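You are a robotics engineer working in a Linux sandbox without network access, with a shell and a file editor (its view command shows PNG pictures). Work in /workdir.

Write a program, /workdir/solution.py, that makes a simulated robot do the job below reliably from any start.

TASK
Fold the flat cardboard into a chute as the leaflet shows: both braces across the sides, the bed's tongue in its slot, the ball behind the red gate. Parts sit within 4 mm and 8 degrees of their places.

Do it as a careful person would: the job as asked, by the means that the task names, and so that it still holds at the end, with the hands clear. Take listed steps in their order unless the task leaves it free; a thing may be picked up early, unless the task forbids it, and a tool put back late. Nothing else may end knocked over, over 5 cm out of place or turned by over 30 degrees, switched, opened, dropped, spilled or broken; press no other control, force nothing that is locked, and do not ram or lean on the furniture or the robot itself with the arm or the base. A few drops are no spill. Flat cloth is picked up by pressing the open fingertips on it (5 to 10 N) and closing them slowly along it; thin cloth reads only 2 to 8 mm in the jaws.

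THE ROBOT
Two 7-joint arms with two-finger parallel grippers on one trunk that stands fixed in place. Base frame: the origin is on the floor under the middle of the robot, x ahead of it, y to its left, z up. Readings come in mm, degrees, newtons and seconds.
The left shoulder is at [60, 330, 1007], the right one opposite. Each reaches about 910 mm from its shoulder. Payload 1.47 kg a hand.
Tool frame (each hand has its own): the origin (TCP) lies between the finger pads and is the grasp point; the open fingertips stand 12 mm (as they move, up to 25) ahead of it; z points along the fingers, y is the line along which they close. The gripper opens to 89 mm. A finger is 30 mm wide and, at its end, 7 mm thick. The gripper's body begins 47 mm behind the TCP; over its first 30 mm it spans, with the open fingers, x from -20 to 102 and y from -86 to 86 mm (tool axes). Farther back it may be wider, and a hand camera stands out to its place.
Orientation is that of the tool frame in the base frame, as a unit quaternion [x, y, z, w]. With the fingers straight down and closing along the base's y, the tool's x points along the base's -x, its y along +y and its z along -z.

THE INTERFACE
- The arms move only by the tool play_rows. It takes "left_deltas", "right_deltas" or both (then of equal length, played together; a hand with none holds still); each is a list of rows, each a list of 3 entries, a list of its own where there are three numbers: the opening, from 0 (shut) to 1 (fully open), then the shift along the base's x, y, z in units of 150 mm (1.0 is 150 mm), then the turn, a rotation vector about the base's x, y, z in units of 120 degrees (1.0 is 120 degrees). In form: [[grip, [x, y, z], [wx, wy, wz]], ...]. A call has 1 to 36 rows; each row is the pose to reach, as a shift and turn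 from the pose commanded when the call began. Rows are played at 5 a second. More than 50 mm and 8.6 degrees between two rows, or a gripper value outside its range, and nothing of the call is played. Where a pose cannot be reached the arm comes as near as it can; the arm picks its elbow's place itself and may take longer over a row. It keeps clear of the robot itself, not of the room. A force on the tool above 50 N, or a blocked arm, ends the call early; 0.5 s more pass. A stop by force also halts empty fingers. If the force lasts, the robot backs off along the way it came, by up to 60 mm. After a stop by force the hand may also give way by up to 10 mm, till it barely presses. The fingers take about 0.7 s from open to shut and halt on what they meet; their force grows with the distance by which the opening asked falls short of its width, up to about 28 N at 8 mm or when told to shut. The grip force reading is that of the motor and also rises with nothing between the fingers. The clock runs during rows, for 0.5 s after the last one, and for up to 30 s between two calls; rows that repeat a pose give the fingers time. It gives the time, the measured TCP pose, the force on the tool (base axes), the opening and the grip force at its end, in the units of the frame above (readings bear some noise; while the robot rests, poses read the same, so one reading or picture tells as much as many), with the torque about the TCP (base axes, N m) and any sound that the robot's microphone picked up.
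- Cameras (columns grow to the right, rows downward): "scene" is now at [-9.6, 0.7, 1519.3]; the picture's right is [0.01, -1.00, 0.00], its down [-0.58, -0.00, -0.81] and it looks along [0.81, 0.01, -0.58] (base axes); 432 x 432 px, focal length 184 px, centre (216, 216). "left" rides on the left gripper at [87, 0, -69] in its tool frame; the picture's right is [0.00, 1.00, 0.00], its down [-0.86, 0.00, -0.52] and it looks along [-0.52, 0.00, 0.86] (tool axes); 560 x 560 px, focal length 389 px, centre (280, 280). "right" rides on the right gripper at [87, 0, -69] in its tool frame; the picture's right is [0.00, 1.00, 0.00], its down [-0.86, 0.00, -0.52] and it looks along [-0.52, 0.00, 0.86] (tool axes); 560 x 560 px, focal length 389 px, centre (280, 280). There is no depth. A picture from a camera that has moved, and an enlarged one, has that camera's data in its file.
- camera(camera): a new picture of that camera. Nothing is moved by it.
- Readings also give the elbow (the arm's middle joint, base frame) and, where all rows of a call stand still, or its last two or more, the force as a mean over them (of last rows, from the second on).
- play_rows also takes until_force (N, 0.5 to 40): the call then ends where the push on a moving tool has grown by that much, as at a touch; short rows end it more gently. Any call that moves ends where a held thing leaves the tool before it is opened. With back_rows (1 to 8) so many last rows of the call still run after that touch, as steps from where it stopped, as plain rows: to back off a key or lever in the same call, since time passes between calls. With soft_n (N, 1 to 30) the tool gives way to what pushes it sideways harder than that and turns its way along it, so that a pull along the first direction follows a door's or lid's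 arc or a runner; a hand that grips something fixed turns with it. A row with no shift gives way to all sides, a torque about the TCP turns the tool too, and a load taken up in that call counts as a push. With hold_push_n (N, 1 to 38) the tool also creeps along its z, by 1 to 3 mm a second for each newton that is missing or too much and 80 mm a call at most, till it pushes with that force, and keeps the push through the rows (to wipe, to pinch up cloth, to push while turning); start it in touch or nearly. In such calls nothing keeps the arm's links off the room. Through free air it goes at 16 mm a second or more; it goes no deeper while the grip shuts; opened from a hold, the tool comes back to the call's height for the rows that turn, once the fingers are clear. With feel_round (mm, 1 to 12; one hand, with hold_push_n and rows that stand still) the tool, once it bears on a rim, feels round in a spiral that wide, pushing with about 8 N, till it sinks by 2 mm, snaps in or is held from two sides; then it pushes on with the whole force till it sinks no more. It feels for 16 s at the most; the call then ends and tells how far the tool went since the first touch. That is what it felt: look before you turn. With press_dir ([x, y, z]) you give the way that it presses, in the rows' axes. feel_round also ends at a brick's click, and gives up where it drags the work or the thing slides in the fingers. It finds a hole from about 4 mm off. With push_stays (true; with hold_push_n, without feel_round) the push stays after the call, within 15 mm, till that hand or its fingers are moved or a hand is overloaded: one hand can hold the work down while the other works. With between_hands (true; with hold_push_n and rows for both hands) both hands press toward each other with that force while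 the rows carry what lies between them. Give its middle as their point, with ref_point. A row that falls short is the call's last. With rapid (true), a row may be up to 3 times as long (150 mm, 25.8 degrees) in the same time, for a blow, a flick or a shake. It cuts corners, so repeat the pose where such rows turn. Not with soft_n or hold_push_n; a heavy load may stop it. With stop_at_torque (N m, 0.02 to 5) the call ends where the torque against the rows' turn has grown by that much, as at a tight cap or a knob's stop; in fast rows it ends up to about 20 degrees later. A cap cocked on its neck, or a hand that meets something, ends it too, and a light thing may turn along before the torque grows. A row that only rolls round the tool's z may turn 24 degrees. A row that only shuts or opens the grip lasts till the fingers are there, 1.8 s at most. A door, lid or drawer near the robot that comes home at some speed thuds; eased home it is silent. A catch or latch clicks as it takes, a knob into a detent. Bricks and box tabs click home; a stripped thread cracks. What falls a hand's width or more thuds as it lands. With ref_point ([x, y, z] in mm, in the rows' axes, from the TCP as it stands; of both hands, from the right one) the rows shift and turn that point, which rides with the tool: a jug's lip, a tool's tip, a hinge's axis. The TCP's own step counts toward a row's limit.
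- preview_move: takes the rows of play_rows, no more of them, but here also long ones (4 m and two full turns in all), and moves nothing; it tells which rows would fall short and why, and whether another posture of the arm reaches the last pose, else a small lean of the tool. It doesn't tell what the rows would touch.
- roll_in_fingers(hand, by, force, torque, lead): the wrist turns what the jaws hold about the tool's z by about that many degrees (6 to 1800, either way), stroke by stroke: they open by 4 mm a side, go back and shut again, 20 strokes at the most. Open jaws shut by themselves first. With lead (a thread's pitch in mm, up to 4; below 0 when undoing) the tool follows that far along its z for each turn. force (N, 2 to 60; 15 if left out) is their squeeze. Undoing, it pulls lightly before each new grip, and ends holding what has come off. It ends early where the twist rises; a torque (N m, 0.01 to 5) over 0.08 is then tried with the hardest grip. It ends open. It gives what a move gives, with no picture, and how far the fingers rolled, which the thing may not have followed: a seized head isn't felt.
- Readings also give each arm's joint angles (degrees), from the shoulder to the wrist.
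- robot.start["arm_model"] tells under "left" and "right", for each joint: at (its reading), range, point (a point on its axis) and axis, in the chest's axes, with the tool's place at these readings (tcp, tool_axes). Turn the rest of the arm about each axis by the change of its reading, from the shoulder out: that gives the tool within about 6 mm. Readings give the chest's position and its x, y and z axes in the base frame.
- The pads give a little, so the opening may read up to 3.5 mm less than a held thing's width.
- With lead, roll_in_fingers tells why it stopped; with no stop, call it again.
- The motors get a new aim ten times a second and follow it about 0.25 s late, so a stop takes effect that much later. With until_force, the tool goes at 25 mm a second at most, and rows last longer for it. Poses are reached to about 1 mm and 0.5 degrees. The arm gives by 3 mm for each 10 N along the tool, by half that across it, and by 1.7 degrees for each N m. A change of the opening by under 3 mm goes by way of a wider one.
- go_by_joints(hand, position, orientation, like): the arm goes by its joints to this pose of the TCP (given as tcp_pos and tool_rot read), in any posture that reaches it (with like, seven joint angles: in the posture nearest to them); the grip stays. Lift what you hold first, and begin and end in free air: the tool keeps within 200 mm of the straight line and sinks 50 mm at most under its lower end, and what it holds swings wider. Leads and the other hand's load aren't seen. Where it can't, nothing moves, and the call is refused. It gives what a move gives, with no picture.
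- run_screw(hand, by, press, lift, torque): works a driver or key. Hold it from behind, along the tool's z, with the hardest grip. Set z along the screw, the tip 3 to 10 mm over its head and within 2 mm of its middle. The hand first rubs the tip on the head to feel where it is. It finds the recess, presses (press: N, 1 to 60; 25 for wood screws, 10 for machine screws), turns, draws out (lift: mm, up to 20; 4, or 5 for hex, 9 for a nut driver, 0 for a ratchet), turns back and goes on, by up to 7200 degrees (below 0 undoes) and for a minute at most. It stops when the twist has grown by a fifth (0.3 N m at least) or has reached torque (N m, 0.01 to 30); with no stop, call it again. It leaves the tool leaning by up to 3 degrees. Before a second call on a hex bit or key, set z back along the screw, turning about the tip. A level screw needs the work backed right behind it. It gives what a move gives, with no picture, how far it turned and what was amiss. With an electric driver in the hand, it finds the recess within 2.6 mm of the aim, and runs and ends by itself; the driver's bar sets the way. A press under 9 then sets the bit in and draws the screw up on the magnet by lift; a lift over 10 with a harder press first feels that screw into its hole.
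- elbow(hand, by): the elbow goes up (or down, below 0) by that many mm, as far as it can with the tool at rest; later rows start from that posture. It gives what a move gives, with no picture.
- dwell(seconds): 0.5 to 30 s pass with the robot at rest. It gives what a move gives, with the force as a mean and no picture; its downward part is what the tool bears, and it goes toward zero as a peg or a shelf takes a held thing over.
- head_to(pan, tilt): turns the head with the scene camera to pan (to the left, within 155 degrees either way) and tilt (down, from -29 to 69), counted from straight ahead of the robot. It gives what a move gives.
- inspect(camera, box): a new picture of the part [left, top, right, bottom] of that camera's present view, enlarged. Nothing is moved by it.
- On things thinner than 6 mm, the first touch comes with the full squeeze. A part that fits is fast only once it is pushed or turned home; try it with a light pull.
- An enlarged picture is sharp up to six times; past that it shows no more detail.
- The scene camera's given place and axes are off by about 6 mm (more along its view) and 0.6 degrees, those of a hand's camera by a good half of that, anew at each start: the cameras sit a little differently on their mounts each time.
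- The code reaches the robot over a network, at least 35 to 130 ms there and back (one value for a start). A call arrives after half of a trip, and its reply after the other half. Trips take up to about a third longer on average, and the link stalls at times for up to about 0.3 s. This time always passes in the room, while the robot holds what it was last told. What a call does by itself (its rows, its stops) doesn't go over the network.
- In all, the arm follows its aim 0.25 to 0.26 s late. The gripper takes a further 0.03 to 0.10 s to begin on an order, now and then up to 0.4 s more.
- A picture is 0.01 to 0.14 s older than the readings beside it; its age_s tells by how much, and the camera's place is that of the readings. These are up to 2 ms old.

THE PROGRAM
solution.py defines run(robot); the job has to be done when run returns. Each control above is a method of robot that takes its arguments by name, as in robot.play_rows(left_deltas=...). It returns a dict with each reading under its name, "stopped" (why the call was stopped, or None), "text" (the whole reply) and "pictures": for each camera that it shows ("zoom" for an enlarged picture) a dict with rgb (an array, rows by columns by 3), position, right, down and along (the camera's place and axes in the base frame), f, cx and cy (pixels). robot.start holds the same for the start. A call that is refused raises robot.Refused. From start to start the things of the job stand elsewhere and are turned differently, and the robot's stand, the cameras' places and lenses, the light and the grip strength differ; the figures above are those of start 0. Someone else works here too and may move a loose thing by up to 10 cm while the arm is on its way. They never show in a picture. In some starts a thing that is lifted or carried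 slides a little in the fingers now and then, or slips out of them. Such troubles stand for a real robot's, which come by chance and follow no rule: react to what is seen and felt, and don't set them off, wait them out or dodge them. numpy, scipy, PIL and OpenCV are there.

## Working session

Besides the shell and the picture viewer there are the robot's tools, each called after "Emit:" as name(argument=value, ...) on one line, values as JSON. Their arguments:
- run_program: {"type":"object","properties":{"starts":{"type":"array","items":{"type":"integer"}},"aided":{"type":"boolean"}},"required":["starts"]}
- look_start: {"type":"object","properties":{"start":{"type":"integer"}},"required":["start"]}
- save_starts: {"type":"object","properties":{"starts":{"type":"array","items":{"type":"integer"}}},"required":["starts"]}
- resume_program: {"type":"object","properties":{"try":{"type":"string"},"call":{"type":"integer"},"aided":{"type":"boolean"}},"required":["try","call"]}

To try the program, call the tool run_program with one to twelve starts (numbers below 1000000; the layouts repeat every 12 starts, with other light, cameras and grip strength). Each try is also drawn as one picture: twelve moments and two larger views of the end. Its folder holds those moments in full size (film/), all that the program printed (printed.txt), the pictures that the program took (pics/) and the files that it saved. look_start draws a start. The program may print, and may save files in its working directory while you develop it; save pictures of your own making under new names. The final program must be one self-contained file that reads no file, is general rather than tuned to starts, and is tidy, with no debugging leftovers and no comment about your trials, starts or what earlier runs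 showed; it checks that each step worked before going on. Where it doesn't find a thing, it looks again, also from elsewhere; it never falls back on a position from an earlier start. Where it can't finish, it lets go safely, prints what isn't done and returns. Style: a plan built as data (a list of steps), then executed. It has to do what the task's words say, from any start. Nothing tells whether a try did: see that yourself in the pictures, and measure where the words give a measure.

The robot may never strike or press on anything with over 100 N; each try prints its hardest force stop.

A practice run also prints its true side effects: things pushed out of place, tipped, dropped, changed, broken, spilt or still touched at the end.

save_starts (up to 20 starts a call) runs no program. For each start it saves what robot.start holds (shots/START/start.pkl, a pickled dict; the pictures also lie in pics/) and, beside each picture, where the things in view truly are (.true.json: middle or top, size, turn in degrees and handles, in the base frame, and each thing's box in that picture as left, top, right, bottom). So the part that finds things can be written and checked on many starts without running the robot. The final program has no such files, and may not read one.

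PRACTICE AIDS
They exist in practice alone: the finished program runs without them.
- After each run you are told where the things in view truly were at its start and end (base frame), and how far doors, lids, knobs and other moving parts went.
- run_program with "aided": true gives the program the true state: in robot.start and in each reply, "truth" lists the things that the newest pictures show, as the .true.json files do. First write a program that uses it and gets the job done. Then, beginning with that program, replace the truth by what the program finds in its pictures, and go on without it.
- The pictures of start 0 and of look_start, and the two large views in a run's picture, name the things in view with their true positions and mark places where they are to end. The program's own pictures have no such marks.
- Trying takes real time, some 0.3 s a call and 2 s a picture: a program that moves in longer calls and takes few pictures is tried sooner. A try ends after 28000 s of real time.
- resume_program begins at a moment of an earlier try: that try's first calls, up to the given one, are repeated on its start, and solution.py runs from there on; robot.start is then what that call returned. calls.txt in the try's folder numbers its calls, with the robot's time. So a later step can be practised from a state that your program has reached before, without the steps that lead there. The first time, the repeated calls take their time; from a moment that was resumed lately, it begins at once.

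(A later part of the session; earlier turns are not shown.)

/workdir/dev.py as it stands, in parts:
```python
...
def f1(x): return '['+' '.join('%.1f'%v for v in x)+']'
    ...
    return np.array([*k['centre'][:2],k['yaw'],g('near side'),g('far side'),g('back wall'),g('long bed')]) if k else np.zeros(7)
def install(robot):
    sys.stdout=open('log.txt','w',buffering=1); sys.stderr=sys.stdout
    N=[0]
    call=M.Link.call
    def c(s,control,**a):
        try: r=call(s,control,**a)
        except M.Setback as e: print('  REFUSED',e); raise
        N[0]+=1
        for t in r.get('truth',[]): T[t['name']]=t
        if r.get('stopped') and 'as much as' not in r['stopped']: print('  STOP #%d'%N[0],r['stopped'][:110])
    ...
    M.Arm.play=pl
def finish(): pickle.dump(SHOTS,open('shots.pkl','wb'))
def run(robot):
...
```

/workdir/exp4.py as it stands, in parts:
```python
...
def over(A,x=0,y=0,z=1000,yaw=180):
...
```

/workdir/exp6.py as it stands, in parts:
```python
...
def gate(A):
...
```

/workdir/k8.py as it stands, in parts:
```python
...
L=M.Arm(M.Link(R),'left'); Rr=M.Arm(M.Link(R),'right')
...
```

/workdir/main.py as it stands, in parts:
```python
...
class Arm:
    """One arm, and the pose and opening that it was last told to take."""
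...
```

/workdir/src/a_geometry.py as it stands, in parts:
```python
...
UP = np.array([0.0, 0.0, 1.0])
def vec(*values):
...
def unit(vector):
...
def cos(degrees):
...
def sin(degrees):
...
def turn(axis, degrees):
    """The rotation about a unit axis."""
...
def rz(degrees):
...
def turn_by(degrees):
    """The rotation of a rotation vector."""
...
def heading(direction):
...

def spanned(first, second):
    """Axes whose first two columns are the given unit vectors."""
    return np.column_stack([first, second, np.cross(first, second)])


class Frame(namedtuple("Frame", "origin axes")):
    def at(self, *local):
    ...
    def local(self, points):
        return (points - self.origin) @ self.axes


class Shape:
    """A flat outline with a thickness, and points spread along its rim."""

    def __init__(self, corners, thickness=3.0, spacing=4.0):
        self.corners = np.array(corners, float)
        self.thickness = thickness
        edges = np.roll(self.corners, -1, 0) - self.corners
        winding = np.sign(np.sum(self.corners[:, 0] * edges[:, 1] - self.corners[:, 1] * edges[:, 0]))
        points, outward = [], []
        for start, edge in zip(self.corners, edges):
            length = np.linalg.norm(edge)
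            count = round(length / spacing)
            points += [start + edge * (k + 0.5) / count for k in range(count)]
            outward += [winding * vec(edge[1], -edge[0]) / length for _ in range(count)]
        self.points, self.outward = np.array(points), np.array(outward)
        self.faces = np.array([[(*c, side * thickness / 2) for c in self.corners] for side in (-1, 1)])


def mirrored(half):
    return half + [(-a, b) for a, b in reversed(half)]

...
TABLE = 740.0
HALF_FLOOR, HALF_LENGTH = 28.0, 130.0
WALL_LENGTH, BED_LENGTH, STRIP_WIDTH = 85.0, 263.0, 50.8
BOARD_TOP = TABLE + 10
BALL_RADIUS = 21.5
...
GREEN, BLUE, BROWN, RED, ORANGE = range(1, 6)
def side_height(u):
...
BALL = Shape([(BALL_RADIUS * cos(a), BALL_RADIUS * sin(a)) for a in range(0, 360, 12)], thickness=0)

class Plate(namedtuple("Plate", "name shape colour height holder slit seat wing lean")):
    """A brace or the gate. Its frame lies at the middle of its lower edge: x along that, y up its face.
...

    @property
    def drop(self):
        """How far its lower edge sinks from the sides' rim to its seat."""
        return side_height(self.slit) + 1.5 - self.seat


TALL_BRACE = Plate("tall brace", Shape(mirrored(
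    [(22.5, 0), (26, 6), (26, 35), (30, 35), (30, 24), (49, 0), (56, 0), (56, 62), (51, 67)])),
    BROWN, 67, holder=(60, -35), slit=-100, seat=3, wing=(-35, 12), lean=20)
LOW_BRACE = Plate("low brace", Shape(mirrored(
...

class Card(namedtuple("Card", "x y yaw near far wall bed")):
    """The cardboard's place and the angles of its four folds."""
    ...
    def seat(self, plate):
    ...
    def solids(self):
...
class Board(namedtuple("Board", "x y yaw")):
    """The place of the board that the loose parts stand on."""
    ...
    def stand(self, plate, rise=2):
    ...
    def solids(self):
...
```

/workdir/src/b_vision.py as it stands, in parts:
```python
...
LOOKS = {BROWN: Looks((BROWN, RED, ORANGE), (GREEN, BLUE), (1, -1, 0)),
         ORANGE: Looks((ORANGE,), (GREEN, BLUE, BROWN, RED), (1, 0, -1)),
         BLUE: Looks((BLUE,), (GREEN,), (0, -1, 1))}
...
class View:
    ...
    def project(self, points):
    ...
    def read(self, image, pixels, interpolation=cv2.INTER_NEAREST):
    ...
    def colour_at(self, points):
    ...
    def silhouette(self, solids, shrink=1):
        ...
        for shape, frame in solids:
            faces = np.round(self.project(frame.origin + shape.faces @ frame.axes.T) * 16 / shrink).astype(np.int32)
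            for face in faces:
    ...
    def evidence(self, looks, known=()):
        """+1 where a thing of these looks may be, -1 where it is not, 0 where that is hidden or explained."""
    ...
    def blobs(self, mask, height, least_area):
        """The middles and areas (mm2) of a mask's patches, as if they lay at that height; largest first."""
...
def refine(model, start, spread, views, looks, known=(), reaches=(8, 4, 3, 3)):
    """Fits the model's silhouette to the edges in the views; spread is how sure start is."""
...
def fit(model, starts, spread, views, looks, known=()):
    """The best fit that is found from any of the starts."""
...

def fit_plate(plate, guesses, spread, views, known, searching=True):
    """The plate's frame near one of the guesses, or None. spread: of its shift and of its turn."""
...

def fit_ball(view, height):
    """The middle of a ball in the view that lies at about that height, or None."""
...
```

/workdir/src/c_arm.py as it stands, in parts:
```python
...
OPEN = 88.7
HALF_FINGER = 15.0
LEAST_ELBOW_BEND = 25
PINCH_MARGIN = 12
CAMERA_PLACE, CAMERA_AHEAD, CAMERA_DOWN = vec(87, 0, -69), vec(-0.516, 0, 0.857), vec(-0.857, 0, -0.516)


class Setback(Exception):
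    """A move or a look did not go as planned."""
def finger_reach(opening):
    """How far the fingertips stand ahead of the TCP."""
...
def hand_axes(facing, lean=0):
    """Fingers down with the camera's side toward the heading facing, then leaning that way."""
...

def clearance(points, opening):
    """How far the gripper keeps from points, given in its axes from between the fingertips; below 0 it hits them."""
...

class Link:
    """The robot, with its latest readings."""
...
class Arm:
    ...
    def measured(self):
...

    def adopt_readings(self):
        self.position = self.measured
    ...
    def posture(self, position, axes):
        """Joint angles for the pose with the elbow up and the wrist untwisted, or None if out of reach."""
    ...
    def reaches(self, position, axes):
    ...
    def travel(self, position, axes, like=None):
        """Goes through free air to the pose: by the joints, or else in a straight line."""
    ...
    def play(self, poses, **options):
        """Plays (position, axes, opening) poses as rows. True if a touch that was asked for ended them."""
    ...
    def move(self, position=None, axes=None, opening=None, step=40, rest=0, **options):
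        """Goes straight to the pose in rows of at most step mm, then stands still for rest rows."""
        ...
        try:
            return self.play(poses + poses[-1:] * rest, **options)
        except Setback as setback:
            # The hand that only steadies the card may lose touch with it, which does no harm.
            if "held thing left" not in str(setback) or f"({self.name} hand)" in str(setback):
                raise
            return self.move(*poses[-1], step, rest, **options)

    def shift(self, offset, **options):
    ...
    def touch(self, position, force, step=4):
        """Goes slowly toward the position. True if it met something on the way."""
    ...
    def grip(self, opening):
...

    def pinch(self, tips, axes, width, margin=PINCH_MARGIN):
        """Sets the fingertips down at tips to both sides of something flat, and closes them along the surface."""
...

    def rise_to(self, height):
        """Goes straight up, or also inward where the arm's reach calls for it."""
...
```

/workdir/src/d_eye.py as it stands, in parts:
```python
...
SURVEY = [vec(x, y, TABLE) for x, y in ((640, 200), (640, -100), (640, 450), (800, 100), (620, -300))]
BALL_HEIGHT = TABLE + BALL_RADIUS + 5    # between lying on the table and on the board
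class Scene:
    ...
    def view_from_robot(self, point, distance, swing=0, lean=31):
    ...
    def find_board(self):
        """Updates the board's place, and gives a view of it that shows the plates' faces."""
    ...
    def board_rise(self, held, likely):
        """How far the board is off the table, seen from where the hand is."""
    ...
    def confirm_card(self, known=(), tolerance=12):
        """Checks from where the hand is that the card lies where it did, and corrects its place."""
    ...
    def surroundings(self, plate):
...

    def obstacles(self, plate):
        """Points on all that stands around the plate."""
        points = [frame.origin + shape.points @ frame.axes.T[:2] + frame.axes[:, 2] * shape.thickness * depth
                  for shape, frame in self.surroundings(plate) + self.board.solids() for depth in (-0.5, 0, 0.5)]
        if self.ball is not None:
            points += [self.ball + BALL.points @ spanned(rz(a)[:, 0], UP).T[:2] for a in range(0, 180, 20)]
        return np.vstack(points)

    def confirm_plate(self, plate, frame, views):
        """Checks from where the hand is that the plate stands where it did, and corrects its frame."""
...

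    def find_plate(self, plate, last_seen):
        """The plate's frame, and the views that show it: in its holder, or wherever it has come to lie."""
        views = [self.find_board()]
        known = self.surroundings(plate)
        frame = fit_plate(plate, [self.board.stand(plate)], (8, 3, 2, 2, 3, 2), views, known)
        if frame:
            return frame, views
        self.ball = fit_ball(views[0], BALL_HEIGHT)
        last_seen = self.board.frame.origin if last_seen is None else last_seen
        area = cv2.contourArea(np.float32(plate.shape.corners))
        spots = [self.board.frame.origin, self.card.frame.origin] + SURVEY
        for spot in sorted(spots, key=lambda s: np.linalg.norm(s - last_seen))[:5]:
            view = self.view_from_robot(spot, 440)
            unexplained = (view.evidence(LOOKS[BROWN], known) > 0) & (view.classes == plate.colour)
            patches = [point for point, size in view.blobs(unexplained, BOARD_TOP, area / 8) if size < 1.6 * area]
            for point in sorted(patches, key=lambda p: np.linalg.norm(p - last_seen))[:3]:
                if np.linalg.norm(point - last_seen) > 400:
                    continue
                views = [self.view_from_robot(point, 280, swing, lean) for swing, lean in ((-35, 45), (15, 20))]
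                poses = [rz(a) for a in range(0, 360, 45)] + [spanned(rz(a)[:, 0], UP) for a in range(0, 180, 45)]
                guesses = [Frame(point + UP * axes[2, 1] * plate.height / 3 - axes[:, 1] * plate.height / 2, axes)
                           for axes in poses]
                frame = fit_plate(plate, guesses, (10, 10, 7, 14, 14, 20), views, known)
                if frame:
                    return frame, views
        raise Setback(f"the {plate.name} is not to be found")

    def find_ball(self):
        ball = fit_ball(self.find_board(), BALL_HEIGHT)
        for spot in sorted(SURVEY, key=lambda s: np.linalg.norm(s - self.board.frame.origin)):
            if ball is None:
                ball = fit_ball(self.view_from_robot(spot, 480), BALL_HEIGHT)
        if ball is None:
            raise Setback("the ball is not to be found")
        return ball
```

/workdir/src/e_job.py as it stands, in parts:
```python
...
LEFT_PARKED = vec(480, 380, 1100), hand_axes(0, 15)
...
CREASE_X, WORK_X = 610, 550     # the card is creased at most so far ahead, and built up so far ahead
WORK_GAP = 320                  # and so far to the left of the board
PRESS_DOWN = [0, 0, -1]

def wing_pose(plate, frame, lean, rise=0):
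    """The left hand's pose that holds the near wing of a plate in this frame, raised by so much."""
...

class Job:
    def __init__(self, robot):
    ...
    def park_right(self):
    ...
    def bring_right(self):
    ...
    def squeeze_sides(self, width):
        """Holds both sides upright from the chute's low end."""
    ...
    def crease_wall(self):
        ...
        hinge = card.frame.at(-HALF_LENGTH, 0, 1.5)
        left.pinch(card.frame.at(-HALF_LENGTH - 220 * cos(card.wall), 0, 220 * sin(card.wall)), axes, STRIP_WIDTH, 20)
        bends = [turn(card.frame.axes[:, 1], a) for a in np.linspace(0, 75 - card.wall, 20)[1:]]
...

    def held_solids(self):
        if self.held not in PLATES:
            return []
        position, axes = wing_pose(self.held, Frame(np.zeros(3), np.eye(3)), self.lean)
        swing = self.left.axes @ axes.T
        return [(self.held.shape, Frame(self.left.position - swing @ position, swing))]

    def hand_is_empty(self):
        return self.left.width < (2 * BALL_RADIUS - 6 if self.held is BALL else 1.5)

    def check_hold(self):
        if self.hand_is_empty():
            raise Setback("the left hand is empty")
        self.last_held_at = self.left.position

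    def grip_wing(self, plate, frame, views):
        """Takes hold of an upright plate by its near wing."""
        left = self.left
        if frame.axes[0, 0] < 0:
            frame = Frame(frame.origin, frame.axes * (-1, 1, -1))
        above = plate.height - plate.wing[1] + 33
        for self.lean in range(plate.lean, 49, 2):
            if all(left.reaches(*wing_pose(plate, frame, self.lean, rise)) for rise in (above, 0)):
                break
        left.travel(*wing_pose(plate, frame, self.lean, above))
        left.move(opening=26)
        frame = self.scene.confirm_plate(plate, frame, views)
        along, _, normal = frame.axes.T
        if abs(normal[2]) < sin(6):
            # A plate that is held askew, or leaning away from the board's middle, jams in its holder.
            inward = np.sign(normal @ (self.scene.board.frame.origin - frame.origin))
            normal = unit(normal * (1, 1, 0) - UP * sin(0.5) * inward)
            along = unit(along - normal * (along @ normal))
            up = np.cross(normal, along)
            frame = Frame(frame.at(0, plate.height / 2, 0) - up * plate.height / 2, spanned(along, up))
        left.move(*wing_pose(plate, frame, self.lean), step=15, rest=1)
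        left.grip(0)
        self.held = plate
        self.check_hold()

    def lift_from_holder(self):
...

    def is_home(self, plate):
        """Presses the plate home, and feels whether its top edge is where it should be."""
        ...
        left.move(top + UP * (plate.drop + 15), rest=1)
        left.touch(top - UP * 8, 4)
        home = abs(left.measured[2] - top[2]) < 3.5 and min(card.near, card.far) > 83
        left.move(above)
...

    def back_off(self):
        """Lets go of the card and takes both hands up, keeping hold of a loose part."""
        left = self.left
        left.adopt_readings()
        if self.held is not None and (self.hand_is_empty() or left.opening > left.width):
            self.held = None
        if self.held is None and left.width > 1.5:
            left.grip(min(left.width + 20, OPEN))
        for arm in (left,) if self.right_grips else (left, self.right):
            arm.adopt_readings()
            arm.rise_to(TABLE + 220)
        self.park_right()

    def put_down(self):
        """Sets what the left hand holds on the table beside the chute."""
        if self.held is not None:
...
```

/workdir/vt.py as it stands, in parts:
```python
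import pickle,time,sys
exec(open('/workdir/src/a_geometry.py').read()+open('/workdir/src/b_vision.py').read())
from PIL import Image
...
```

```bash
cd /workdir && cp -r src src_058 && python - <<'EOF'
import re
def sub(path, old, new, count=1):
    s=open(path).read(); assert s.count(old)>=1, (path, old[:60]); open(path,'w').write(s.replace(old,new,count))
def between(path, start, end, new):
    s=open(path).read(); i=s.index(start); j=s.index(end,i); open(path,'w').write(s[:i]+new+s[j:])
A,B,C,D,E=['src/'+n for n in('a_geometry.py','b_vision.py','c_arm.py','d_eye.py','e_job.py')]

sub(A,'''def spanned(''','''def wrapped(degrees):
    return (degrees + 180) % 360 - 180


def spanned(''')
sub(A,'''        return (points - self.origin) @ self.axes

''','''        return (points - self.origin) @ self.axes

    def placed(self, points):
        return self.origin + points @ self.axes.T[:points.shape[-1]]

    def carried(self, start, end):
        """Where this frame gets to when it rides along from one frame to another."""
        return Frame(end.at(*start.local(self.origin)), end.axes @ start.axes.T @ self.axes)

''')
sub(A,'''    """A flat outline with a thickness, and points spread along its rim."""''','''    """A flat outline with a thickness, and points spread along its rim and over its skin."""''')
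sub(A,'''        self.faces = np.array([[(*c, side * thickness / 2) for c in self.corners] for side in (-1, 1)])
''','''        self.faces = np.array([[(*c, side * thickness / 2) for c in self.corners] for side in (-1, 1)])
        grid = itertools.product(*map(np.arange, self.corners.min(0), self.corners.max(0), (6, 6)))
        inner = [point for point in grid if cv2.pointPolygonTest(np.float32(corners), point, False) > 0]
        self.skin = np.array([(*point, z * thickness) for point in points + inner for z in (-0.5, 0, 0.5)])
''')
between(A,'class Plate(','class Card(','''class Plate(namedtuple("Plate", "name shape colour height notch holder slit seat grip lean pinch")):
    """A brace or the gate. Its frame lies at the middle of its lower edge: x along that, y up its face.

    notch: the depth of its notches; holder: its place on the board; slit, seat: the u and z of its
    lower edge in the chute; grip: the x and y to which the left hand's fingers reach on it; lean: that
    hand's least lean; pinch: the x at which the right hand takes it by its edges to hand it over.
    """

    @property
    def drop(self):
        """How far its lower edge sinks from the sides' rim to its seat."""
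        return side_height(self.slit) + 1.5 - self.seat

    def middle(self, frame):
        return frame.at(0, self.height / 2, 0)

    def about(self, middle, axes):
        """Its frame when its middle is at this point."""
        return Frame(middle - axes[:, 1] * self.height / 2, axes)


TALL_BRACE = Plate("tall brace", Shape(mirrored(
    [(22.5, 0), (26, 6), (26, 35), (30, 35), (30, 24), (49, 0), (56, 0), (56, 62), (51, 67)])),
    BROWN, height=67, notch=35, holder=(60, -35), slit=-100, seat=3, grip=(-35, 12), lean=20, pinch=6)
LOW_BRACE = Plate("low brace", Shape(mirrored(
    [(22.5, 0), (26, 6), (26, 15.3), (30, 15.3), (30, 10.5), (39, 0), (46, 0), (46, 25), (41, 30)])),
    BROWN, height=30, notch=15, holder=(65, 35), slit=10, seat=3, grip=(19, 12), lean=0, pinch=-31)
GATE = Plate("red gate", Shape(mirrored(
    [(24, 0), (26, 3), (26, 7), (30, 7), (30, 3), (32, 0), (46, 0), (46, 40), (41, 45), (16, 45), (12, 65)])),
    RED, height=65, notch=7, holder=(-65, 35), slit=-55, seat=64.5, grip=(18, 26), lean=0, pinch=-34)
PLATES = (TALL_BRACE, LOW_BRACE, GATE)


''')

between(B,'def fit_plate(','def fit_ball(','''def fit_plate(plate, guesses, spread, views, known, searching=True, least_count=20):
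    """The plate's frame near one of the guesses, or None. spread: of its shift and of its turn."""
    def frame(values):
        return plate.about(values[:3], turn_by(values[3:6]) @ guesses[round(values[6])].axes)

    def model(values):
        return [(plate.shape, frame(values))]

    starts = [(*plate.middle(guess), 0, 0, 0, k) for k, guess in enumerate(guesses)]
    if searching:
        found = fit(model, starts, (*spread, 0), views, LOOKS[BROWN], known)
    else:
        found = refine(model, starts[0], (*spread, 0), views, LOOKS[BROWN], known)
    above_table = frame(found.values).placed(plate.shape.corners)[:, 2].min() > TABLE - 6
    return frame(found.values) if found.good and found.count >= least_count and above_table else None


''')
sub(B,"self.project(frame.origin + shape.faces @ frame.axes.T)","self.project(frame.placed(shape.faces))")

between(C,'def clearance(','class Link:','''def clearance(points, tips, axes, width, opening):
    """How far the gripper keeps from the points while it closes from opening to width; below 0 it hits them."""
    x, y, back = Frame(tips, axes).local(points).T * [[1], [1], [-1]]
    y, behind = abs(y), back - finger_reach(opening)
    thickness = np.interp(back, (0, 12, 42, 60), (6.5, 13, 13, 53 - 0.13 * opening))
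    gaps = [np.max([abs(x) - HALF_FINGER, width / 2 - y, y - opening / 2 - thickness, 4.5 - back], 0)]
    gaps += [np.max([least - x, x - most, y - half, start - behind], 0) for least, most, half, start in GRIPPER_BLOCKS]
    return np.min(gaps)


''')
sub(C,'''PINCH_MARGIN = 12
''','''PINCH_MARGIN = 12
# The gripper's body, motor and camera: least and most x, half width, and where each begins behind the TCP.
GRIPPER_BLOCKS = ((-22, 38, 52, 44), (-57, -22, 30, 78), (38, 106, 22, 60))
''')
sub(C,'''    def adopt_readings(self):''','''    @property
    def pose(self):
        return Frame(self.position, self.axes)

    @property
    def squeezes(self):
        return self.width > self.opening + 1.5

    def adopt_readings(self):''')
sub(C,'''        try:
            return self.play(poses + poses[-1:] * rest, **options)
        except Setback as setback:
            # The hand that only steadies the card may lose touch with it, which does no harm.
            if "held thing left" not in str(setback) or f"({self.name} hand)" in str(setback):
                raise
''','''        carrying = self.squeezes and change <= 0
        try:
            return self.play(poses + poses[-1:] * rest, **options)
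        except Setback as setback:
            # A hand that only pushes or steadies a thing may lose touch with it, which does no harm.
            if "held thing left" not in str(setback) or carrying and f"({self.name} hand)" in str(setback):
                raise
''')
EOF
python k10.py
```

```text
0 (651, -31, -2) [[12, 12], [4, 4], [0, 0]]
1 (638, -136, 1) [[28, 28], [12, 16], [0, 0]]
2 (655, -136, -6) [[28, 28], [16, 20], [0, 0]]
3 (670, -104, -1) [[28, 28], [16, 16], [0, 0]]
4 (553, -33, -3) [[0, 0], [0, 0], [0, 0]]
5 (691, -88, 0) [[28, 32], [20, 20], [0, 0]]
6 (662, -96, -12) [[20, 24], [16, 16], [0, 0]]
7 (654, -140, -3) [[28, 32], [20, 20], [0, 0]]
8 (554, -81, -4) [[0, 0], [0, 0], [0, 0]]
9 (641, -195, 9) [[56, 56], [24, 28], [0, 0]]
10 (603, -39, -2) [[0, 4], [0, 0], [0, 0]]
11 (674, -88, -8) [[24, 24], [16, 16], [0, 0]]
550 125 0 [True, True] | 550 125 20 [True, True] | 550 125 40 [True, True] | 
550 300 0 [True, True] | 550 300 20 [True, True] | 550 300 40 [True, True] | 
600 125 0 [True, True] | 600 125 20 [True, True] | 600 125 40 [True, True] | 
600 300 0 [True, True] | 600 300 20 [True, True] | 600 300 40 [True, True] | 
```

```bash
cd /workdir && cat > ed.py <<'EOF'
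def sub(path, old, new, count=1):
    s=open(path).read(); assert s.count(old)>=1, (path, old[:60]); open(path,'w').write(s.replace(old,new,count))
def between(path, start, end, new):
    s=open(path).read(); i=s.index(start); j=s.index(end,i); open(path,'w').write(s[:i]+new+s[j:])
A,B,C,D,E=['src/'+n for n in('a_geometry.py','b_vision.py','c_arm.py','d_eye.py','e_job.py')]
EOF
python - <<'EOF'
from ed import *
between(D,'    def obstacles(self','    def confirm_plate(','''    def obstacles(self, plate):
        """Points on all that stands around the plate."""
        points = [frame.placed(shape.skin) for shape, frame in self.surroundings(plate) + self.board.solids()]
        if self.ball is not None:
            points += [Frame(self.ball, spanned(rz(a)[:, 0], UP)).placed(BALL.points) for a in range(0, 180, 20)]
        return np.vstack(points)

''')
between(D,'    def find_plate(self','    def find_ball(','''    def find_plate(self, plate, last_seen):
        """The plate's frame and the views that show it: in its holder, in its slits or wherever it has come to lie."""
        views = [self.find_board()]
        known = self.surroundings(plate)
        frame = fit_plate(plate, [self.board.stand(plate)], (8, 3, 2, 2, 3, 2), views, known)
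        if frame:
            return frame, views
        ball = fit_ball(views[0], BALL_HEIGHT)
        self.ball = self.ball if ball is None else ball
        last_seen = self.board.frame.origin if last_seen is None else last_seen
        seat = self.card.seat(plate)
        if math.dist(last_seen[:2], seat.origin[:2]) < 90:
            middle = seat.at(0, (plate.drop + plate.height) / 2, 0)
            views = [self.view(middle, 290, self.card.yaw + swing, -5) for swing in (15, 165)]
            guesses = [Frame(seat.at(0, rise, 0), seat.axes) for rise in (0, plate.notch, plate.drop - plate.notch)]
            frame = fit_plate(plate, guesses, (4, 1, 8, 2, 8, 1), views, known)
            if frame:
                return frame, views
        area = cv2.contourArea(np.float32(plate.shape.corners))
        spots = sorted([self.board.frame.origin, seat.origin] + SURVEY, key=lambda spot: math.dist(spot, last_seen))
        for spot in [vec(*last_seen[:2], TABLE)] + spots[:5]:
            view = self.view_from_robot(spot, 440)
            unexplained = (view.evidence(LOOKS[BROWN], known) > 0) & (view.classes == plate.colour)
            patches = [point for point, size in view.blobs(unexplained, BOARD_TOP, area / 8) if size < 1.6 * area]
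            for point in sorted(patches, key=lambda patch: math.dist(patch, last_seen))[:3]:
                frame, views = self.fallen_plate(plate, point, known) if self.is_on_table(point, view) else (None, None)
                if frame:
                    return frame, views
        raise Setback(f"the {plate.name} is not to be found")

    @staticmethod
    def is_on_table(point, view):
        ring = [point + rz(a) @ vec(radius, 0, 0) for a in range(0, 360, 15) for radius in (45, 65)]
        return np.mean(np.isin(view.colour_at(ring), (GREEN, BLUE))) > 0.35 and np.linalg.norm(point[:2]) < 1000

    def fallen_plate(self, plate, point, known):
        """The frame of a plate that lies, leans or stands near the point, or None, and the views of it."""
        views = [self.view_from_robot(point, 270, swing, lean) for swing, lean in ((-50, 58), (-40, 5), (15, 35))]
        poses = [rz(a) for a in range(0, 360, 45)] + [spanned(rz(a)[:, 0], UP) for a in range(0, 180, 45)]
        guesses = [plate.about(point + UP * axes[2, 1] * plate.height / 3, axes) for axes in poses]
        frame = fit_plate(plate, guesses, (10, 10, 7, 14, 14, 20), views, known, least_count=60)
        for level in (TABLE + 1.5, BOARD_TOP + 1.5):
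            if frame and np.all(abs(frame.placed(plate.shape.corners)[:, 2] - level) < 4.5):
                flat = plate.about(vec(*plate.middle(frame)[:2], level), rz(heading(frame.axes[:, 1]) - 90))
                return fit_plate(plate, [flat], (2, 2, 0, 0, 0, 3), views, known, False) or frame, views
        return frame, views

''')

between(E,'def wing_pose(','class Job:','''Grasp = namedtuple("Grasp", "tips axes width opening")


def grip_pose(plate, frame, lean, rise=0):
    """The left hand's pose that holds a plate in this frame by its faces, raised by so much along them."""
    along, up, normal = frame.axes.T
    axes = np.column_stack([along, -normal, up]) @ hand_axes(0, lean)
    corner = frame.at(plate.grip[0], plate.grip[1] + 2 * HALF_FINGER * sin(lean) + rise, 0)
    return Frame(corner - axes @ vec(HALF_FINGER, 0, finger_reach(0)), axes)


def grip_clearance(points, pose, opening):
    return clearance(points, pose.at(0, 0, finger_reach(0)), pose.axes, 0, opening)


def edge_grasp(plate, frame, offset):
    """The pinch of a lying plate by its top and bottom edges, at this x on it."""
    along = frame.axes[:, 0]
    axes = spanned(along, -unit(np.cross(UP, along)))
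    between = frame.placed(plate.shape.points[abs(plate.shape.points[:, 0] - offset) < HALF_FINGER - 2])
    base = Frame(frame.at(offset, 0, 0), axes)
    _, across, down = base.local(between).T
    width = np.ptp(across) + 3 * math.sqrt(abs(1 - frame.axes[2, 2] ** 2))
    return Grasp(base.at(0, (across.max() + across.min()) / 2, down.max() + 1.5), axes, width, width + PINCH_MARGIN)


def loose_grasps(plate, frame, obstacles):
    """Ways to pick up a fallen plate, by its edges or its faces, that keep clear of the obstacles; the best first."""
    middle, normal = plate.middle(frame), frame.axes[:, 2]
    rated = []
    if abs(normal[2]) > cos(35):
        rated += [(edge_grasp(plate, frame, offset), abs(offset) / 20) for offset in range(-36, 37, 6)]
    if abs(normal[2]) < cos(22):
        for swing, offset, depth in itertools.product((0, 25, -25, 50, -50), range(-40, 41, 10), (20, 12)):
            down = turn(normal, swing) @ unit(normal * normal[2] - UP)
            hand = Frame(middle, spanned(np.cross(normal, down), normal))
            rim = hand.local(frame.placed(plate.shape.points))
            reached = rim[abs(rim[:, 0] - offset) < 7, 2]
            if len(reached) and reached.min() < rim[:, 2].min() + 25:
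                grasp = Grasp(hand.at(offset, 0, reached.min() + depth), hand.axes, 3, 14)
                rated.append((grasp, abs(offset) / 30 + abs(swing) / 50 - depth / 20))
    table = [(*(middle[:2] + step), TABLE) for step in itertools.product(range(-130, 131, 7), repeat=2)]
    obstacles = np.vstack([obstacles[np.linalg.norm(obstacles - middle, axis=1) < 200], table])
    rated += [(grasp._replace(axes=grasp.axes * (-1, -1, 1)), cost) for grasp, cost in rated]
    rated = [(min(clearance(obstacles, *grasp), 3), cost, grasp) for grasp, cost in rated if grasp.axes[0, 0] > -0.3]
    return [grasp for room, cost, grasp in sorted(rated, key=lambda item: item[1] - item[0]) if room > 0]


''')
sub(E,'WORK_GAP = 320 ','WORK_GAP = 345 ')
between(E,'    def held_solids(self','    def is_home(self','''    def held_solids(self):
        if self.held not in PLATES:
            return []
        seat = self.scene.card.seat(self.held)
        return [(self.held.shape, seat.carried(grip_pose(self.held, seat, self.lean), self.left.pose))]

    def hand_is_empty(self):
        return self.left.width < (2 * BALL_RADIUS - 6 if self.held is BALL else 1.5)

    def check_hold(self):
        if self.hand_is_empty():
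            raise Setback("the left hand is empty")

    def approach_faces(self, plate, frame):
        """Brings the left hand over a plate, leaning it as little as its reach allows. Gives the plate's frame."""
        left = self.left
        if frame.axes[0, 0] < 0:
            frame = Frame(frame.origin, frame.axes * (-1, 1, -1))
        above = plate.height - plate.grip[1] + 25
        for self.lean in range(plate.lean, 49, 2):
            if all(left.reaches(*grip_pose(plate, frame, self.lean, rise)) for rise in (above, 0)):
                break
        left.travel(*grip_pose(plate, frame, self.lean, above))
        left.move(opening=26)
        return frame

    def grip_faces(self, plate, frame):
        self.left.move(*grip_pose(plate, frame, self.lean), step=15, rest=1)
        self.left.grip(0)
        self.held = plate
        self.check_hold()

    def take_upright(self, plate, frame, views):
        """Lifts a plate out of its holder, or from wherever else it stands."""
        left, scene = self.left, self.scene
        frame = scene.confirm_plate(plate, self.approach_faces(plate, frame), views)
        along, _, normal = frame.axes.T
        in_holder = math.dist(frame.origin, scene.board.stand(plate).origin) < 25
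        if in_holder:
            # A plate that is held askew, or leaning away from the board's middle, jams in its holder.
            inward = np.sign(normal @ (scene.board.frame.origin - frame.origin))
            normal = unit(normal * (1, 1, 0) - UP * sin(0.5) * inward)
            along = unit(along - normal * (along @ normal))
            frame = plate.about(plate.middle(frame), spanned(along, np.cross(normal, along)))
        self.grip_faces(plate, frame)
        left.shift(UP * 16, step=4)
        left.shift(UP * 14)
        if in_holder and scene.board_rise(self.held_solids(), 30) > 10:
            left.shift(UP * -30, step=4)
            left.grip(26)
            raise Setback("the part sticks in its holder")

    @property
    def clear_spot(self):
        """The free strip of table between the chute and the board."""
        card, board = self.scene.card, self.scene.board
        return vec(self.work_place.x + 10, (card.y - HALF_LENGTH + board.y + 85) / 2, TABLE)

    def choose_arm(self, grasps):
        """The first grasp that an arm reaches, and that arm, brought over it."""
        for grasp in grasps[:15]:
            arms = (self.left, self.right) if grasp.tips[1] > self.clear_spot[1] - 60 else (self.right, self.left)
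            for arm in arms:
                if all(arm.reaches(grasp.tips - grasp.axes[:, 2] * back, grasp.axes) for back in (120, 20)):
                    self.bring_over(arm, grasp)
                    return arm, grasp
        return None, None

    def bring_over(self, arm, grasp):
        if arm is self.right:
            self.left.travel(*LEFT_PARKED)
            self.bring_right()
        arm.travel(grasp.tips - grasp.axes[:, 2] * 120, grasp.axes)

    def lay_out(self, arm, grasp, frame):
        """Picks a fallen plate up and lays it on the clear spot, turning its top edge to the left."""
        if grasp.width > 3:
            arm.pinch(*grasp)
            facing = heading(grasp.axes[:, 0])
            swing = np.clip(wrapped(90 - heading(frame.axes[:, 1])), max(-90, -120 - facing), min(90, 120 - facing))
            axes = rz(swing) @ grasp.axes
        else:
            arm.move(grasp.tips - grasp.axes[:, 2] * finger_reach(0), opening=grasp.opening, step=12, rest=1)
            arm.grip(0)
            axes = turn((1, 0, 0), -45 if arm is self.left else 45) @ hand_axes(0)
        self.last_held_at = self.clear_spot
        arm.shift(UP * (self.carry_height(arm.position) + 30 - arm.position[2]), step=8)
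        arm.move(vec(*self.clear_spot[:2], arm.position[2]), axes, step=15)
        arm.move(self.clear_spot + UP * (50 if grasp.width > 3 else 100), step=15)
        arm.touch(self.clear_spot + UP * 10, 2.5)
        arm.grip(min(grasp.opening + 6, OPEN))
        arm.shift(axes[:, 2] * -90, step=15)
        arm.shift(UP * 70)
        self.park_right()

    def drag_out(self, plate, frame, obstacles):
        """Draws a plate that can't be gripped into the open with the fingertips."""
        middle = plate.middle(frame)
        obstacles = obstacles[obstacles[:, 2] > frame.placed(plate.shape.corners)[:, 2].min() + 3]
        way = max((rz(a)[:, 0] * 45 for a in range(0, 360, 30)),
                  key=lambda way: min(np.linalg.norm(obstacles - middle - way, axis=1).min(), 70)
                  - math.dist(middle + way, self.clear_spot) / 5)
        grasps = [Grasp(middle, hand_axes(facing, lean), 0, 0) for lean in (0, 25) for facing in (0, -45, 45)]
        arm, _ = self.choose_arm(sorted(grasps, key=lambda grasp: -min(clearance(obstacles, *grasp), 3)))
        if arm is None:
            raise Setback(f"the {plate.name} lies out of reach")
        arm.move(opening=0)
        arm.touch(middle - arm.axes[:, 2] * (finger_reach(0) - 15), 2.5, step=8)
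        arm.shift(way, step=4, hold_push_n=3, press_dir=PRESS_DOWN)
        arm.shift(UP * 30, step=6)
        arm.shift(UP * 110)
        self.park_right()

    def hand_over(self, plate, frame, grasp):
        """The right hand pinches the flat plate by its edges and holds it out for the left."""
        left, right = self.left, self.right
        self.bring_over(right, grasp)
        right.pinch(*grasp)
        pinched = right.pose
        self.last_held_at = self.clear_spot
        right.shift(UP * 80, step=8)
        axes = turn((1, 0, 0), 45) @ hand_axes(0)
        right.move(self.clear_spot + vec(plate.pinch, -20, 105), axes, step=15)
        self.grip_faces(plate, self.approach_faces(plate, frame.carried(pinched, right.pose)))
        right.grip(grasp.opening)
        right.shift(axes[:, 2] * -90, step=15)
        self.park_right()
        left.move(*grip_pose(plate, Frame(self.clear_spot + UP * 80, spanned(vec(1, 0, 0), UP)), self.lean), step=15)

    def fetch(self, plate):
        """Gets the plate into the left hand, held by its faces."""
        self.park_right()
        for _ in range(5):
            frame, views = self.scene.find_plate(plate, self.last_held_at)
            self.last_held_at = frame.origin
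            obstacles = self.scene.obstacles(plate)
            if frame.axes[2, 1] > cos(25):
                return self.take_upright(plate, frame, views)
            if abs(frame.axes[2, 2]) > cos(1):
                grasp = edge_grasp(plate, frame, plate.pinch)
                if (abs(heading(grasp.axes[:, 0])) < 125 and clearance(obstacles, *grasp) > 2 and
                        all(self.right.reaches(grasp.tips + UP * rise, grasp.axes) for rise in (20, 120))):
                    return self.hand_over(plate, frame, grasp)
            arm, grasp = self.choose_arm(loose_grasps(plate, frame, obstacles))
            if arm:
                self.lay_out(arm, grasp, frame)
            else:
                self.drag_out(plate, frame, obstacles)
        raise Setback(f"the {plate.name} can't be taken up")

    def carry_height(self, point):
        """The height at which a part passes over all that stands near the point."""
        return TABLE + (140 if point[1] > self.scene.card.y - HALF_LENGTH - 20 else 92)

    # ---- fitting a brace or the gate

    def over_slits(self, plate, rise, along=0, across=0):
        seat = self.scene.card.seat(plate)
        return grip_pose(plate, Frame(seat.at(along, 0, across), seat.axes), self.lean, rise)

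    def fit_in(self, plate):
        """Fetches a plate and slides it down into the sides' slits."""
        left, scene = self.left, self.scene
        aloft = max(plate.drop + 45, 140 - plate.seat)
        if self.held is not plate:
            self.fetch(plate)
            foot = self.held_solids()[0][1].origin
            left.shift(UP * max(self.carry_height(foot) - foot[2], 0), step=20)
            if foot[1] < scene.card.y - HALF_LENGTH:
                # It goes round the chute, so that it can't fall into it on the way.
                left.move(*self.over_slits(plate, aloft - 30, along=125), step=25)
        self.check_hold()
        left.move(*self.over_slits(plate, aloft), step=20)
        if not scene.fitted:
            scene.confirm_card(self.held_solids())
            self.squeeze_sides(58)
            scene.card = scene.card._replace(near=90, far=90)
        left.move(*self.over_slits(plate, plate.drop + 45))
        scene.confirm_card(self.held_solids())
        self.feel_into_slits(plate)
        self.held, self.last_held_at = None, left.position
        left.grip(16)
        left.shift(left.axes[:, 2] * -50, step=15)
        left.shift(UP * 130)
        self.park_right()

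    def feel_into_slits(self, plate):
        """Lowers the plate as far as the hand has room, trying beside the spot where it stops short."""
        left, obstacles = self.left, self.scene.obstacles(plate)
        lowest = next((rise for rise in range(40) if grip_clearance(obstacles, self.over_slits(plate, rise), 16) > 2), 40)
        alongs, acrosses = [0, 2.5, -2.5, 5, -5], [0, 1.5, -1.5, 3, -3, 5, -5]
        rise = plate.drop + 12
        while alongs and acrosses:
            self.check_hold()
            left.move(*self.over_slits(plate, rise, alongs[0], acrosses[0]), rest=2)
            goal = self.over_slits(plate, lowest, alongs[0], acrosses[0]).origin
            left.touch(goal - (left.measured - left.position) * (1, 1, 0), 8, step=5)
            stop = left.position[2] - goal[2] + lowest
            if stop < max(lowest + 4.5, plate.notch - 8):
                return
            rise = stop + 10
            left.shift(UP * 10, step=5)
            # High up, it stands on the sides' rim beside the slits; low down, with a tab on a slit's end.
            (acrosses if stop > plate.notch + 8 else alongs).pop(0)
        raise Setback(f"the {plate.name} doesn't go into its slits")

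''')
sub(E,'left.touch(top - UP * 8, 4)\n        home = abs(left.measured[2] - top[2]) < 3.5','left.touch(top - UP * 8, 7)\n        home = abs(left.measured[2] - top[2]) < 3.5')
between(E,'    def back_off(self','    def put_down(','''    def back_off(self):
        """Lets go of the card and takes both hands up; the left one keeps a part that it holds."""
        left, right = self.left, self.right
        left.adopt_readings()
        if self.held is not None and (self.hand_is_empty() or not left.squeezes):
            self.held, self.last_held_at = None, left.position
        for arm in (left,) if self.right_grips else (left, right):
            arm.adopt_readings()
            if arm.squeezes and (arm is right or self.held is None):
                arm.touch(vec(*arm.position[:2], TABLE + 15), 2.5, step=8)
                arm.grip(min(arm.width + 20, OPEN))
            arm.rise_to(TABLE + 220)
        self.park_right()

''')
between(C,'    def pinch(self','    def rise_to(','''    def pinch(self, tips, axes, width, opening):
        """Sets the fingertips down at tips to both sides of something flat, and closes them along the surface."""
        down = axes[:, 2]
        self.move(tips - down * (finger_reach(opening) + 8), axes, opening, step=25, rest=1)
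        self.touch(tips - down * (finger_reach(opening) - 5), 3)
        self.shift(down * (finger_reach(opening) - finger_reach(width + 1) + 0.3), opening=width + 4, rest=1)
        self.grip(width - 4)
        if self.width < width - 3.5:
            self.grip(opening)
            raise Setback(f"the {self.name} hand's pinch missed")

''')
sub(E,'axes, STRIP_WIDTH, 20)','axes, STRIP_WIDTH, 71)')
EOF
./build.sh; cat > k11.py <<'EOF'
from k8 import *
np.set_printoptions(precision=1)
class S(M.Scene):
    def __init__(s): s.fitted=[];s.standing=list(M.PLATES);s.ball=None
sc=S(); sc.board=M.Board(650,-100,0)
for k,p in enumerate(M.PLATES):
    sc.card=M.Card(550,245,-90,90,90,*( (23,0) if k<2 else (90,109))); sc.fitted=list(M.PLATES[:k]); sc.standing=list(M.PLATES[k:]); ob=sc.obstacles(p)
    print(p.name,[(lean,next((r for r in range(60) if M.grip_clearance(ob,M.grip_pose(p,sc.card.seat(p),lean,r),16)>2),99), round(M.grip_clearance(ob,M.grip_pose(p,sc.board.stand(p),lean),26),1)) for lean in range(p.lean,49,6)])
    for y in (150,314):
        c=M.Card(550,y,-90,90,90,0,0); st=c.seat(p); al=max(p.drop+45,140-p.seat)
        print('  y',y,[L.reaches(*M.grip_pose(p,M.Frame(st.at(a,0,0),st.axes),p.lean,r)) for a,r in((125,al-30),(0,al),(0,0))])
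for cy in (-40,130):
  for p in M.PLATES:
    cs=M.vec(560,cy,740); ax=M.turn((1,0,0),45)@M.hand_axes(0); fr=p.about(cs+(0,0,1.5),M.rz(0)); g=M.edge_grasp(p,fr,p.pinch)
    a=M.Frame(g.tips-g.axes[:,2]*M.finger_reach(g.width),g.axes); b=M.Frame(cs+(p.pinch,-20,105),ax); f=fr.carried(a,b)
    print(cy,p.name,g.width,Rr.posture(*a),Rr.posture(*b),f.origin,L.posture(*M.grip_pose(p,f,p.lean)),L.reaches(*M.grip_pose(p,f,p.lean,80)))
EOF
python k11.py
```

```text
1578 main.py
tall brace [(20, 5, np.float64(15.3)), (26, 0, np.float64(13.5)), (32, 0, np.float64(14.4)), (38, 0, np.float64(11.1)), (44, 0, np.float64(5.9))]
  y 150 [True, True, True]
  y 314 [True, True, True]
low brace [(0, 11, np.float64(4.5)), (6, 12, np.float64(4.2)), (12, 14, np.float64(3.8)), (18, 27, np.float64(3.8)), (24, 32, np.float64(4.0)), (30, 38, np.float64(3.1)), (36, 42, np.float64(3.6)), (42, 45, np.float64(2.8)), (48, 47, np.float64(-1.9))]
  y 150 [True, True, True]
  y 314 [True, True, True]
red gate [(0, 0, np.float64(18.5)), (6, 0, np.float64(18.2)), (12, 0, np.float64(17.7)), (18, 0, np.float64(16.9)), (24, 0, np.float64(15.6)), (30, 0, np.float64(13.8)), (36, 0, np.float64(13.8)), (42, 0, np.float64(13.4)), (48, 0, np.float64(12.9))]
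  y 150 [True, True, True]
  y 314 [True, True, True]
-40 tall brace 67.0 [ 29.8  37.3  -0.  100.5  -0.   42.2  29.8] [ 12.8  25.    3.3 113.2  62.8  48.2 -31.2] [560.  -70.9 808.5] [ 20.5  30.    2.3 126.8 -61.2 -32.5  97.7] True
-40 low brace 30.0 [ 31.8  31.9  -0.  109.1  -0.   39.   31.8] [ 14.8  19.6   2.6 121.1  66.3  46.5 -34. ] [560.  -54.6 818.4] [ 22.   29.5   4.2 107.1  65.4  42.3 -25.1] True
-40 red gate 45.0 [ 31.   30.8  -0.  111.1  -0.   38.1  31. ] [ 15.   19.2   2.5 121.7  66.5  46.4 -34.2] [560.  -60.7 813.9] [ 21.7  28.5   4.  107.7  65.   42.8 -24.8] True
130 tall brace 67.0 [42.3 57.5 -0.  64.1 -0.  58.4 42.3] [ 28.8  35.9   5.4  97.5  63.8  38.  -17.1] [560.   99.1 808.5] [ -0.9  26.7  -1.9 133.3 -84.3 -43.8  98.5] True
130 low brace 30.0 [44.5 50.5 -0.  76.1 -0.  53.4 44.5] [ 25.   31.4  12.7 105.6  64.8  32.6 -19. ] [560.  115.4 818.4] [  3.5  22.6   2.8 116.3  58.8  53.7 -36. ] True
130 red gate 45.0 [44.  48.7 -0.  79.6 -0.  51.7 44. ] [ 24.5  31.1  13.6 106.3  64.8  32.1 -19.1] [560.  109.3 813.9] [  3.1  21.8   2.6 116.6  58.3  54.4 -35.7] True
```

```bash
cd /workdir && python - <<'EOF'
from ed import *
sub('dev.py','''def finish():''','''def drops(seed,share=1.0):
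    """Opens the left fingers once per plate somewhere on its way, to practise the recovery."""
    rng=np.random.default_rng(seed); plan={p.name:(rng.choice([0,1,1,1,1,2,3]),rng.random()) for p in M.PLATES if rng.random()<share}; n={}
    play=M.Arm.play
    def pl(s,poses,**k):
        j=JOB[0]; name=getattr(j.held,'name',None)
        if s is j.left and name in plan and np.linalg.norm(poses[-1][0]-s.position)>28 and not k:
            n[name]=n.get(name,-1)+1
            if n[name]==plan[name][0]:
                cut=poses[:max(1,int(len(poses)*plan.pop(name)[1]))]; p=cut[-1]
                try: play(s,cut[:-1]+[(p[0],p[1],14)]*3); play(s,[(p[0],p[1],0)]*3)
                except M.Setback: pass
                print('DEV DROP',name,n[name],f1(s.position)); raise M.Setback('dev drop')
        return play(s,poses,**k)
    M.Arm.play=pl
def trace():
    for name in('take_upright','lay_out','drag_out','hand_over'):
        def wrap(f,name=name):
            def g(s,*a):
                fr=[x for x in a if isinstance(x,M.Frame)][0]; gs=[x for x in a if isinstance(x,M.Grasp)]
                if name!='take_upright' or s.last_held_at is not None and abs(fr.origin[2]-752)>4:
                    print('Do',name,*[x.name for x in a if hasattr(x,'name')],f1(fr.origin),'up',np.round(fr.axes[:,1],2),'nz %.2f'%fr.axes[2,2],*['w%.0f'%x.width for x in gs])
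                return f(s,*a)
            return g
        setattr(M.Job,name,wrap(getattr(M.Job,name)))
DROP=0
def finish():''')
sub('dev.py','''    install(robot)
    try: M.run(robot)''','''    install(robot); trace()
    if DROP: drops(int(abs(robot.start['left_tcp_pos'][0]*1000+robot.start['right_tcp_pos'][1]*77)),DROP)
    try: M.run(robot)''')
EOF
cat solution.py
```

```text
import sys; sys.path.insert(0,'/workdir')
from dev import run
```

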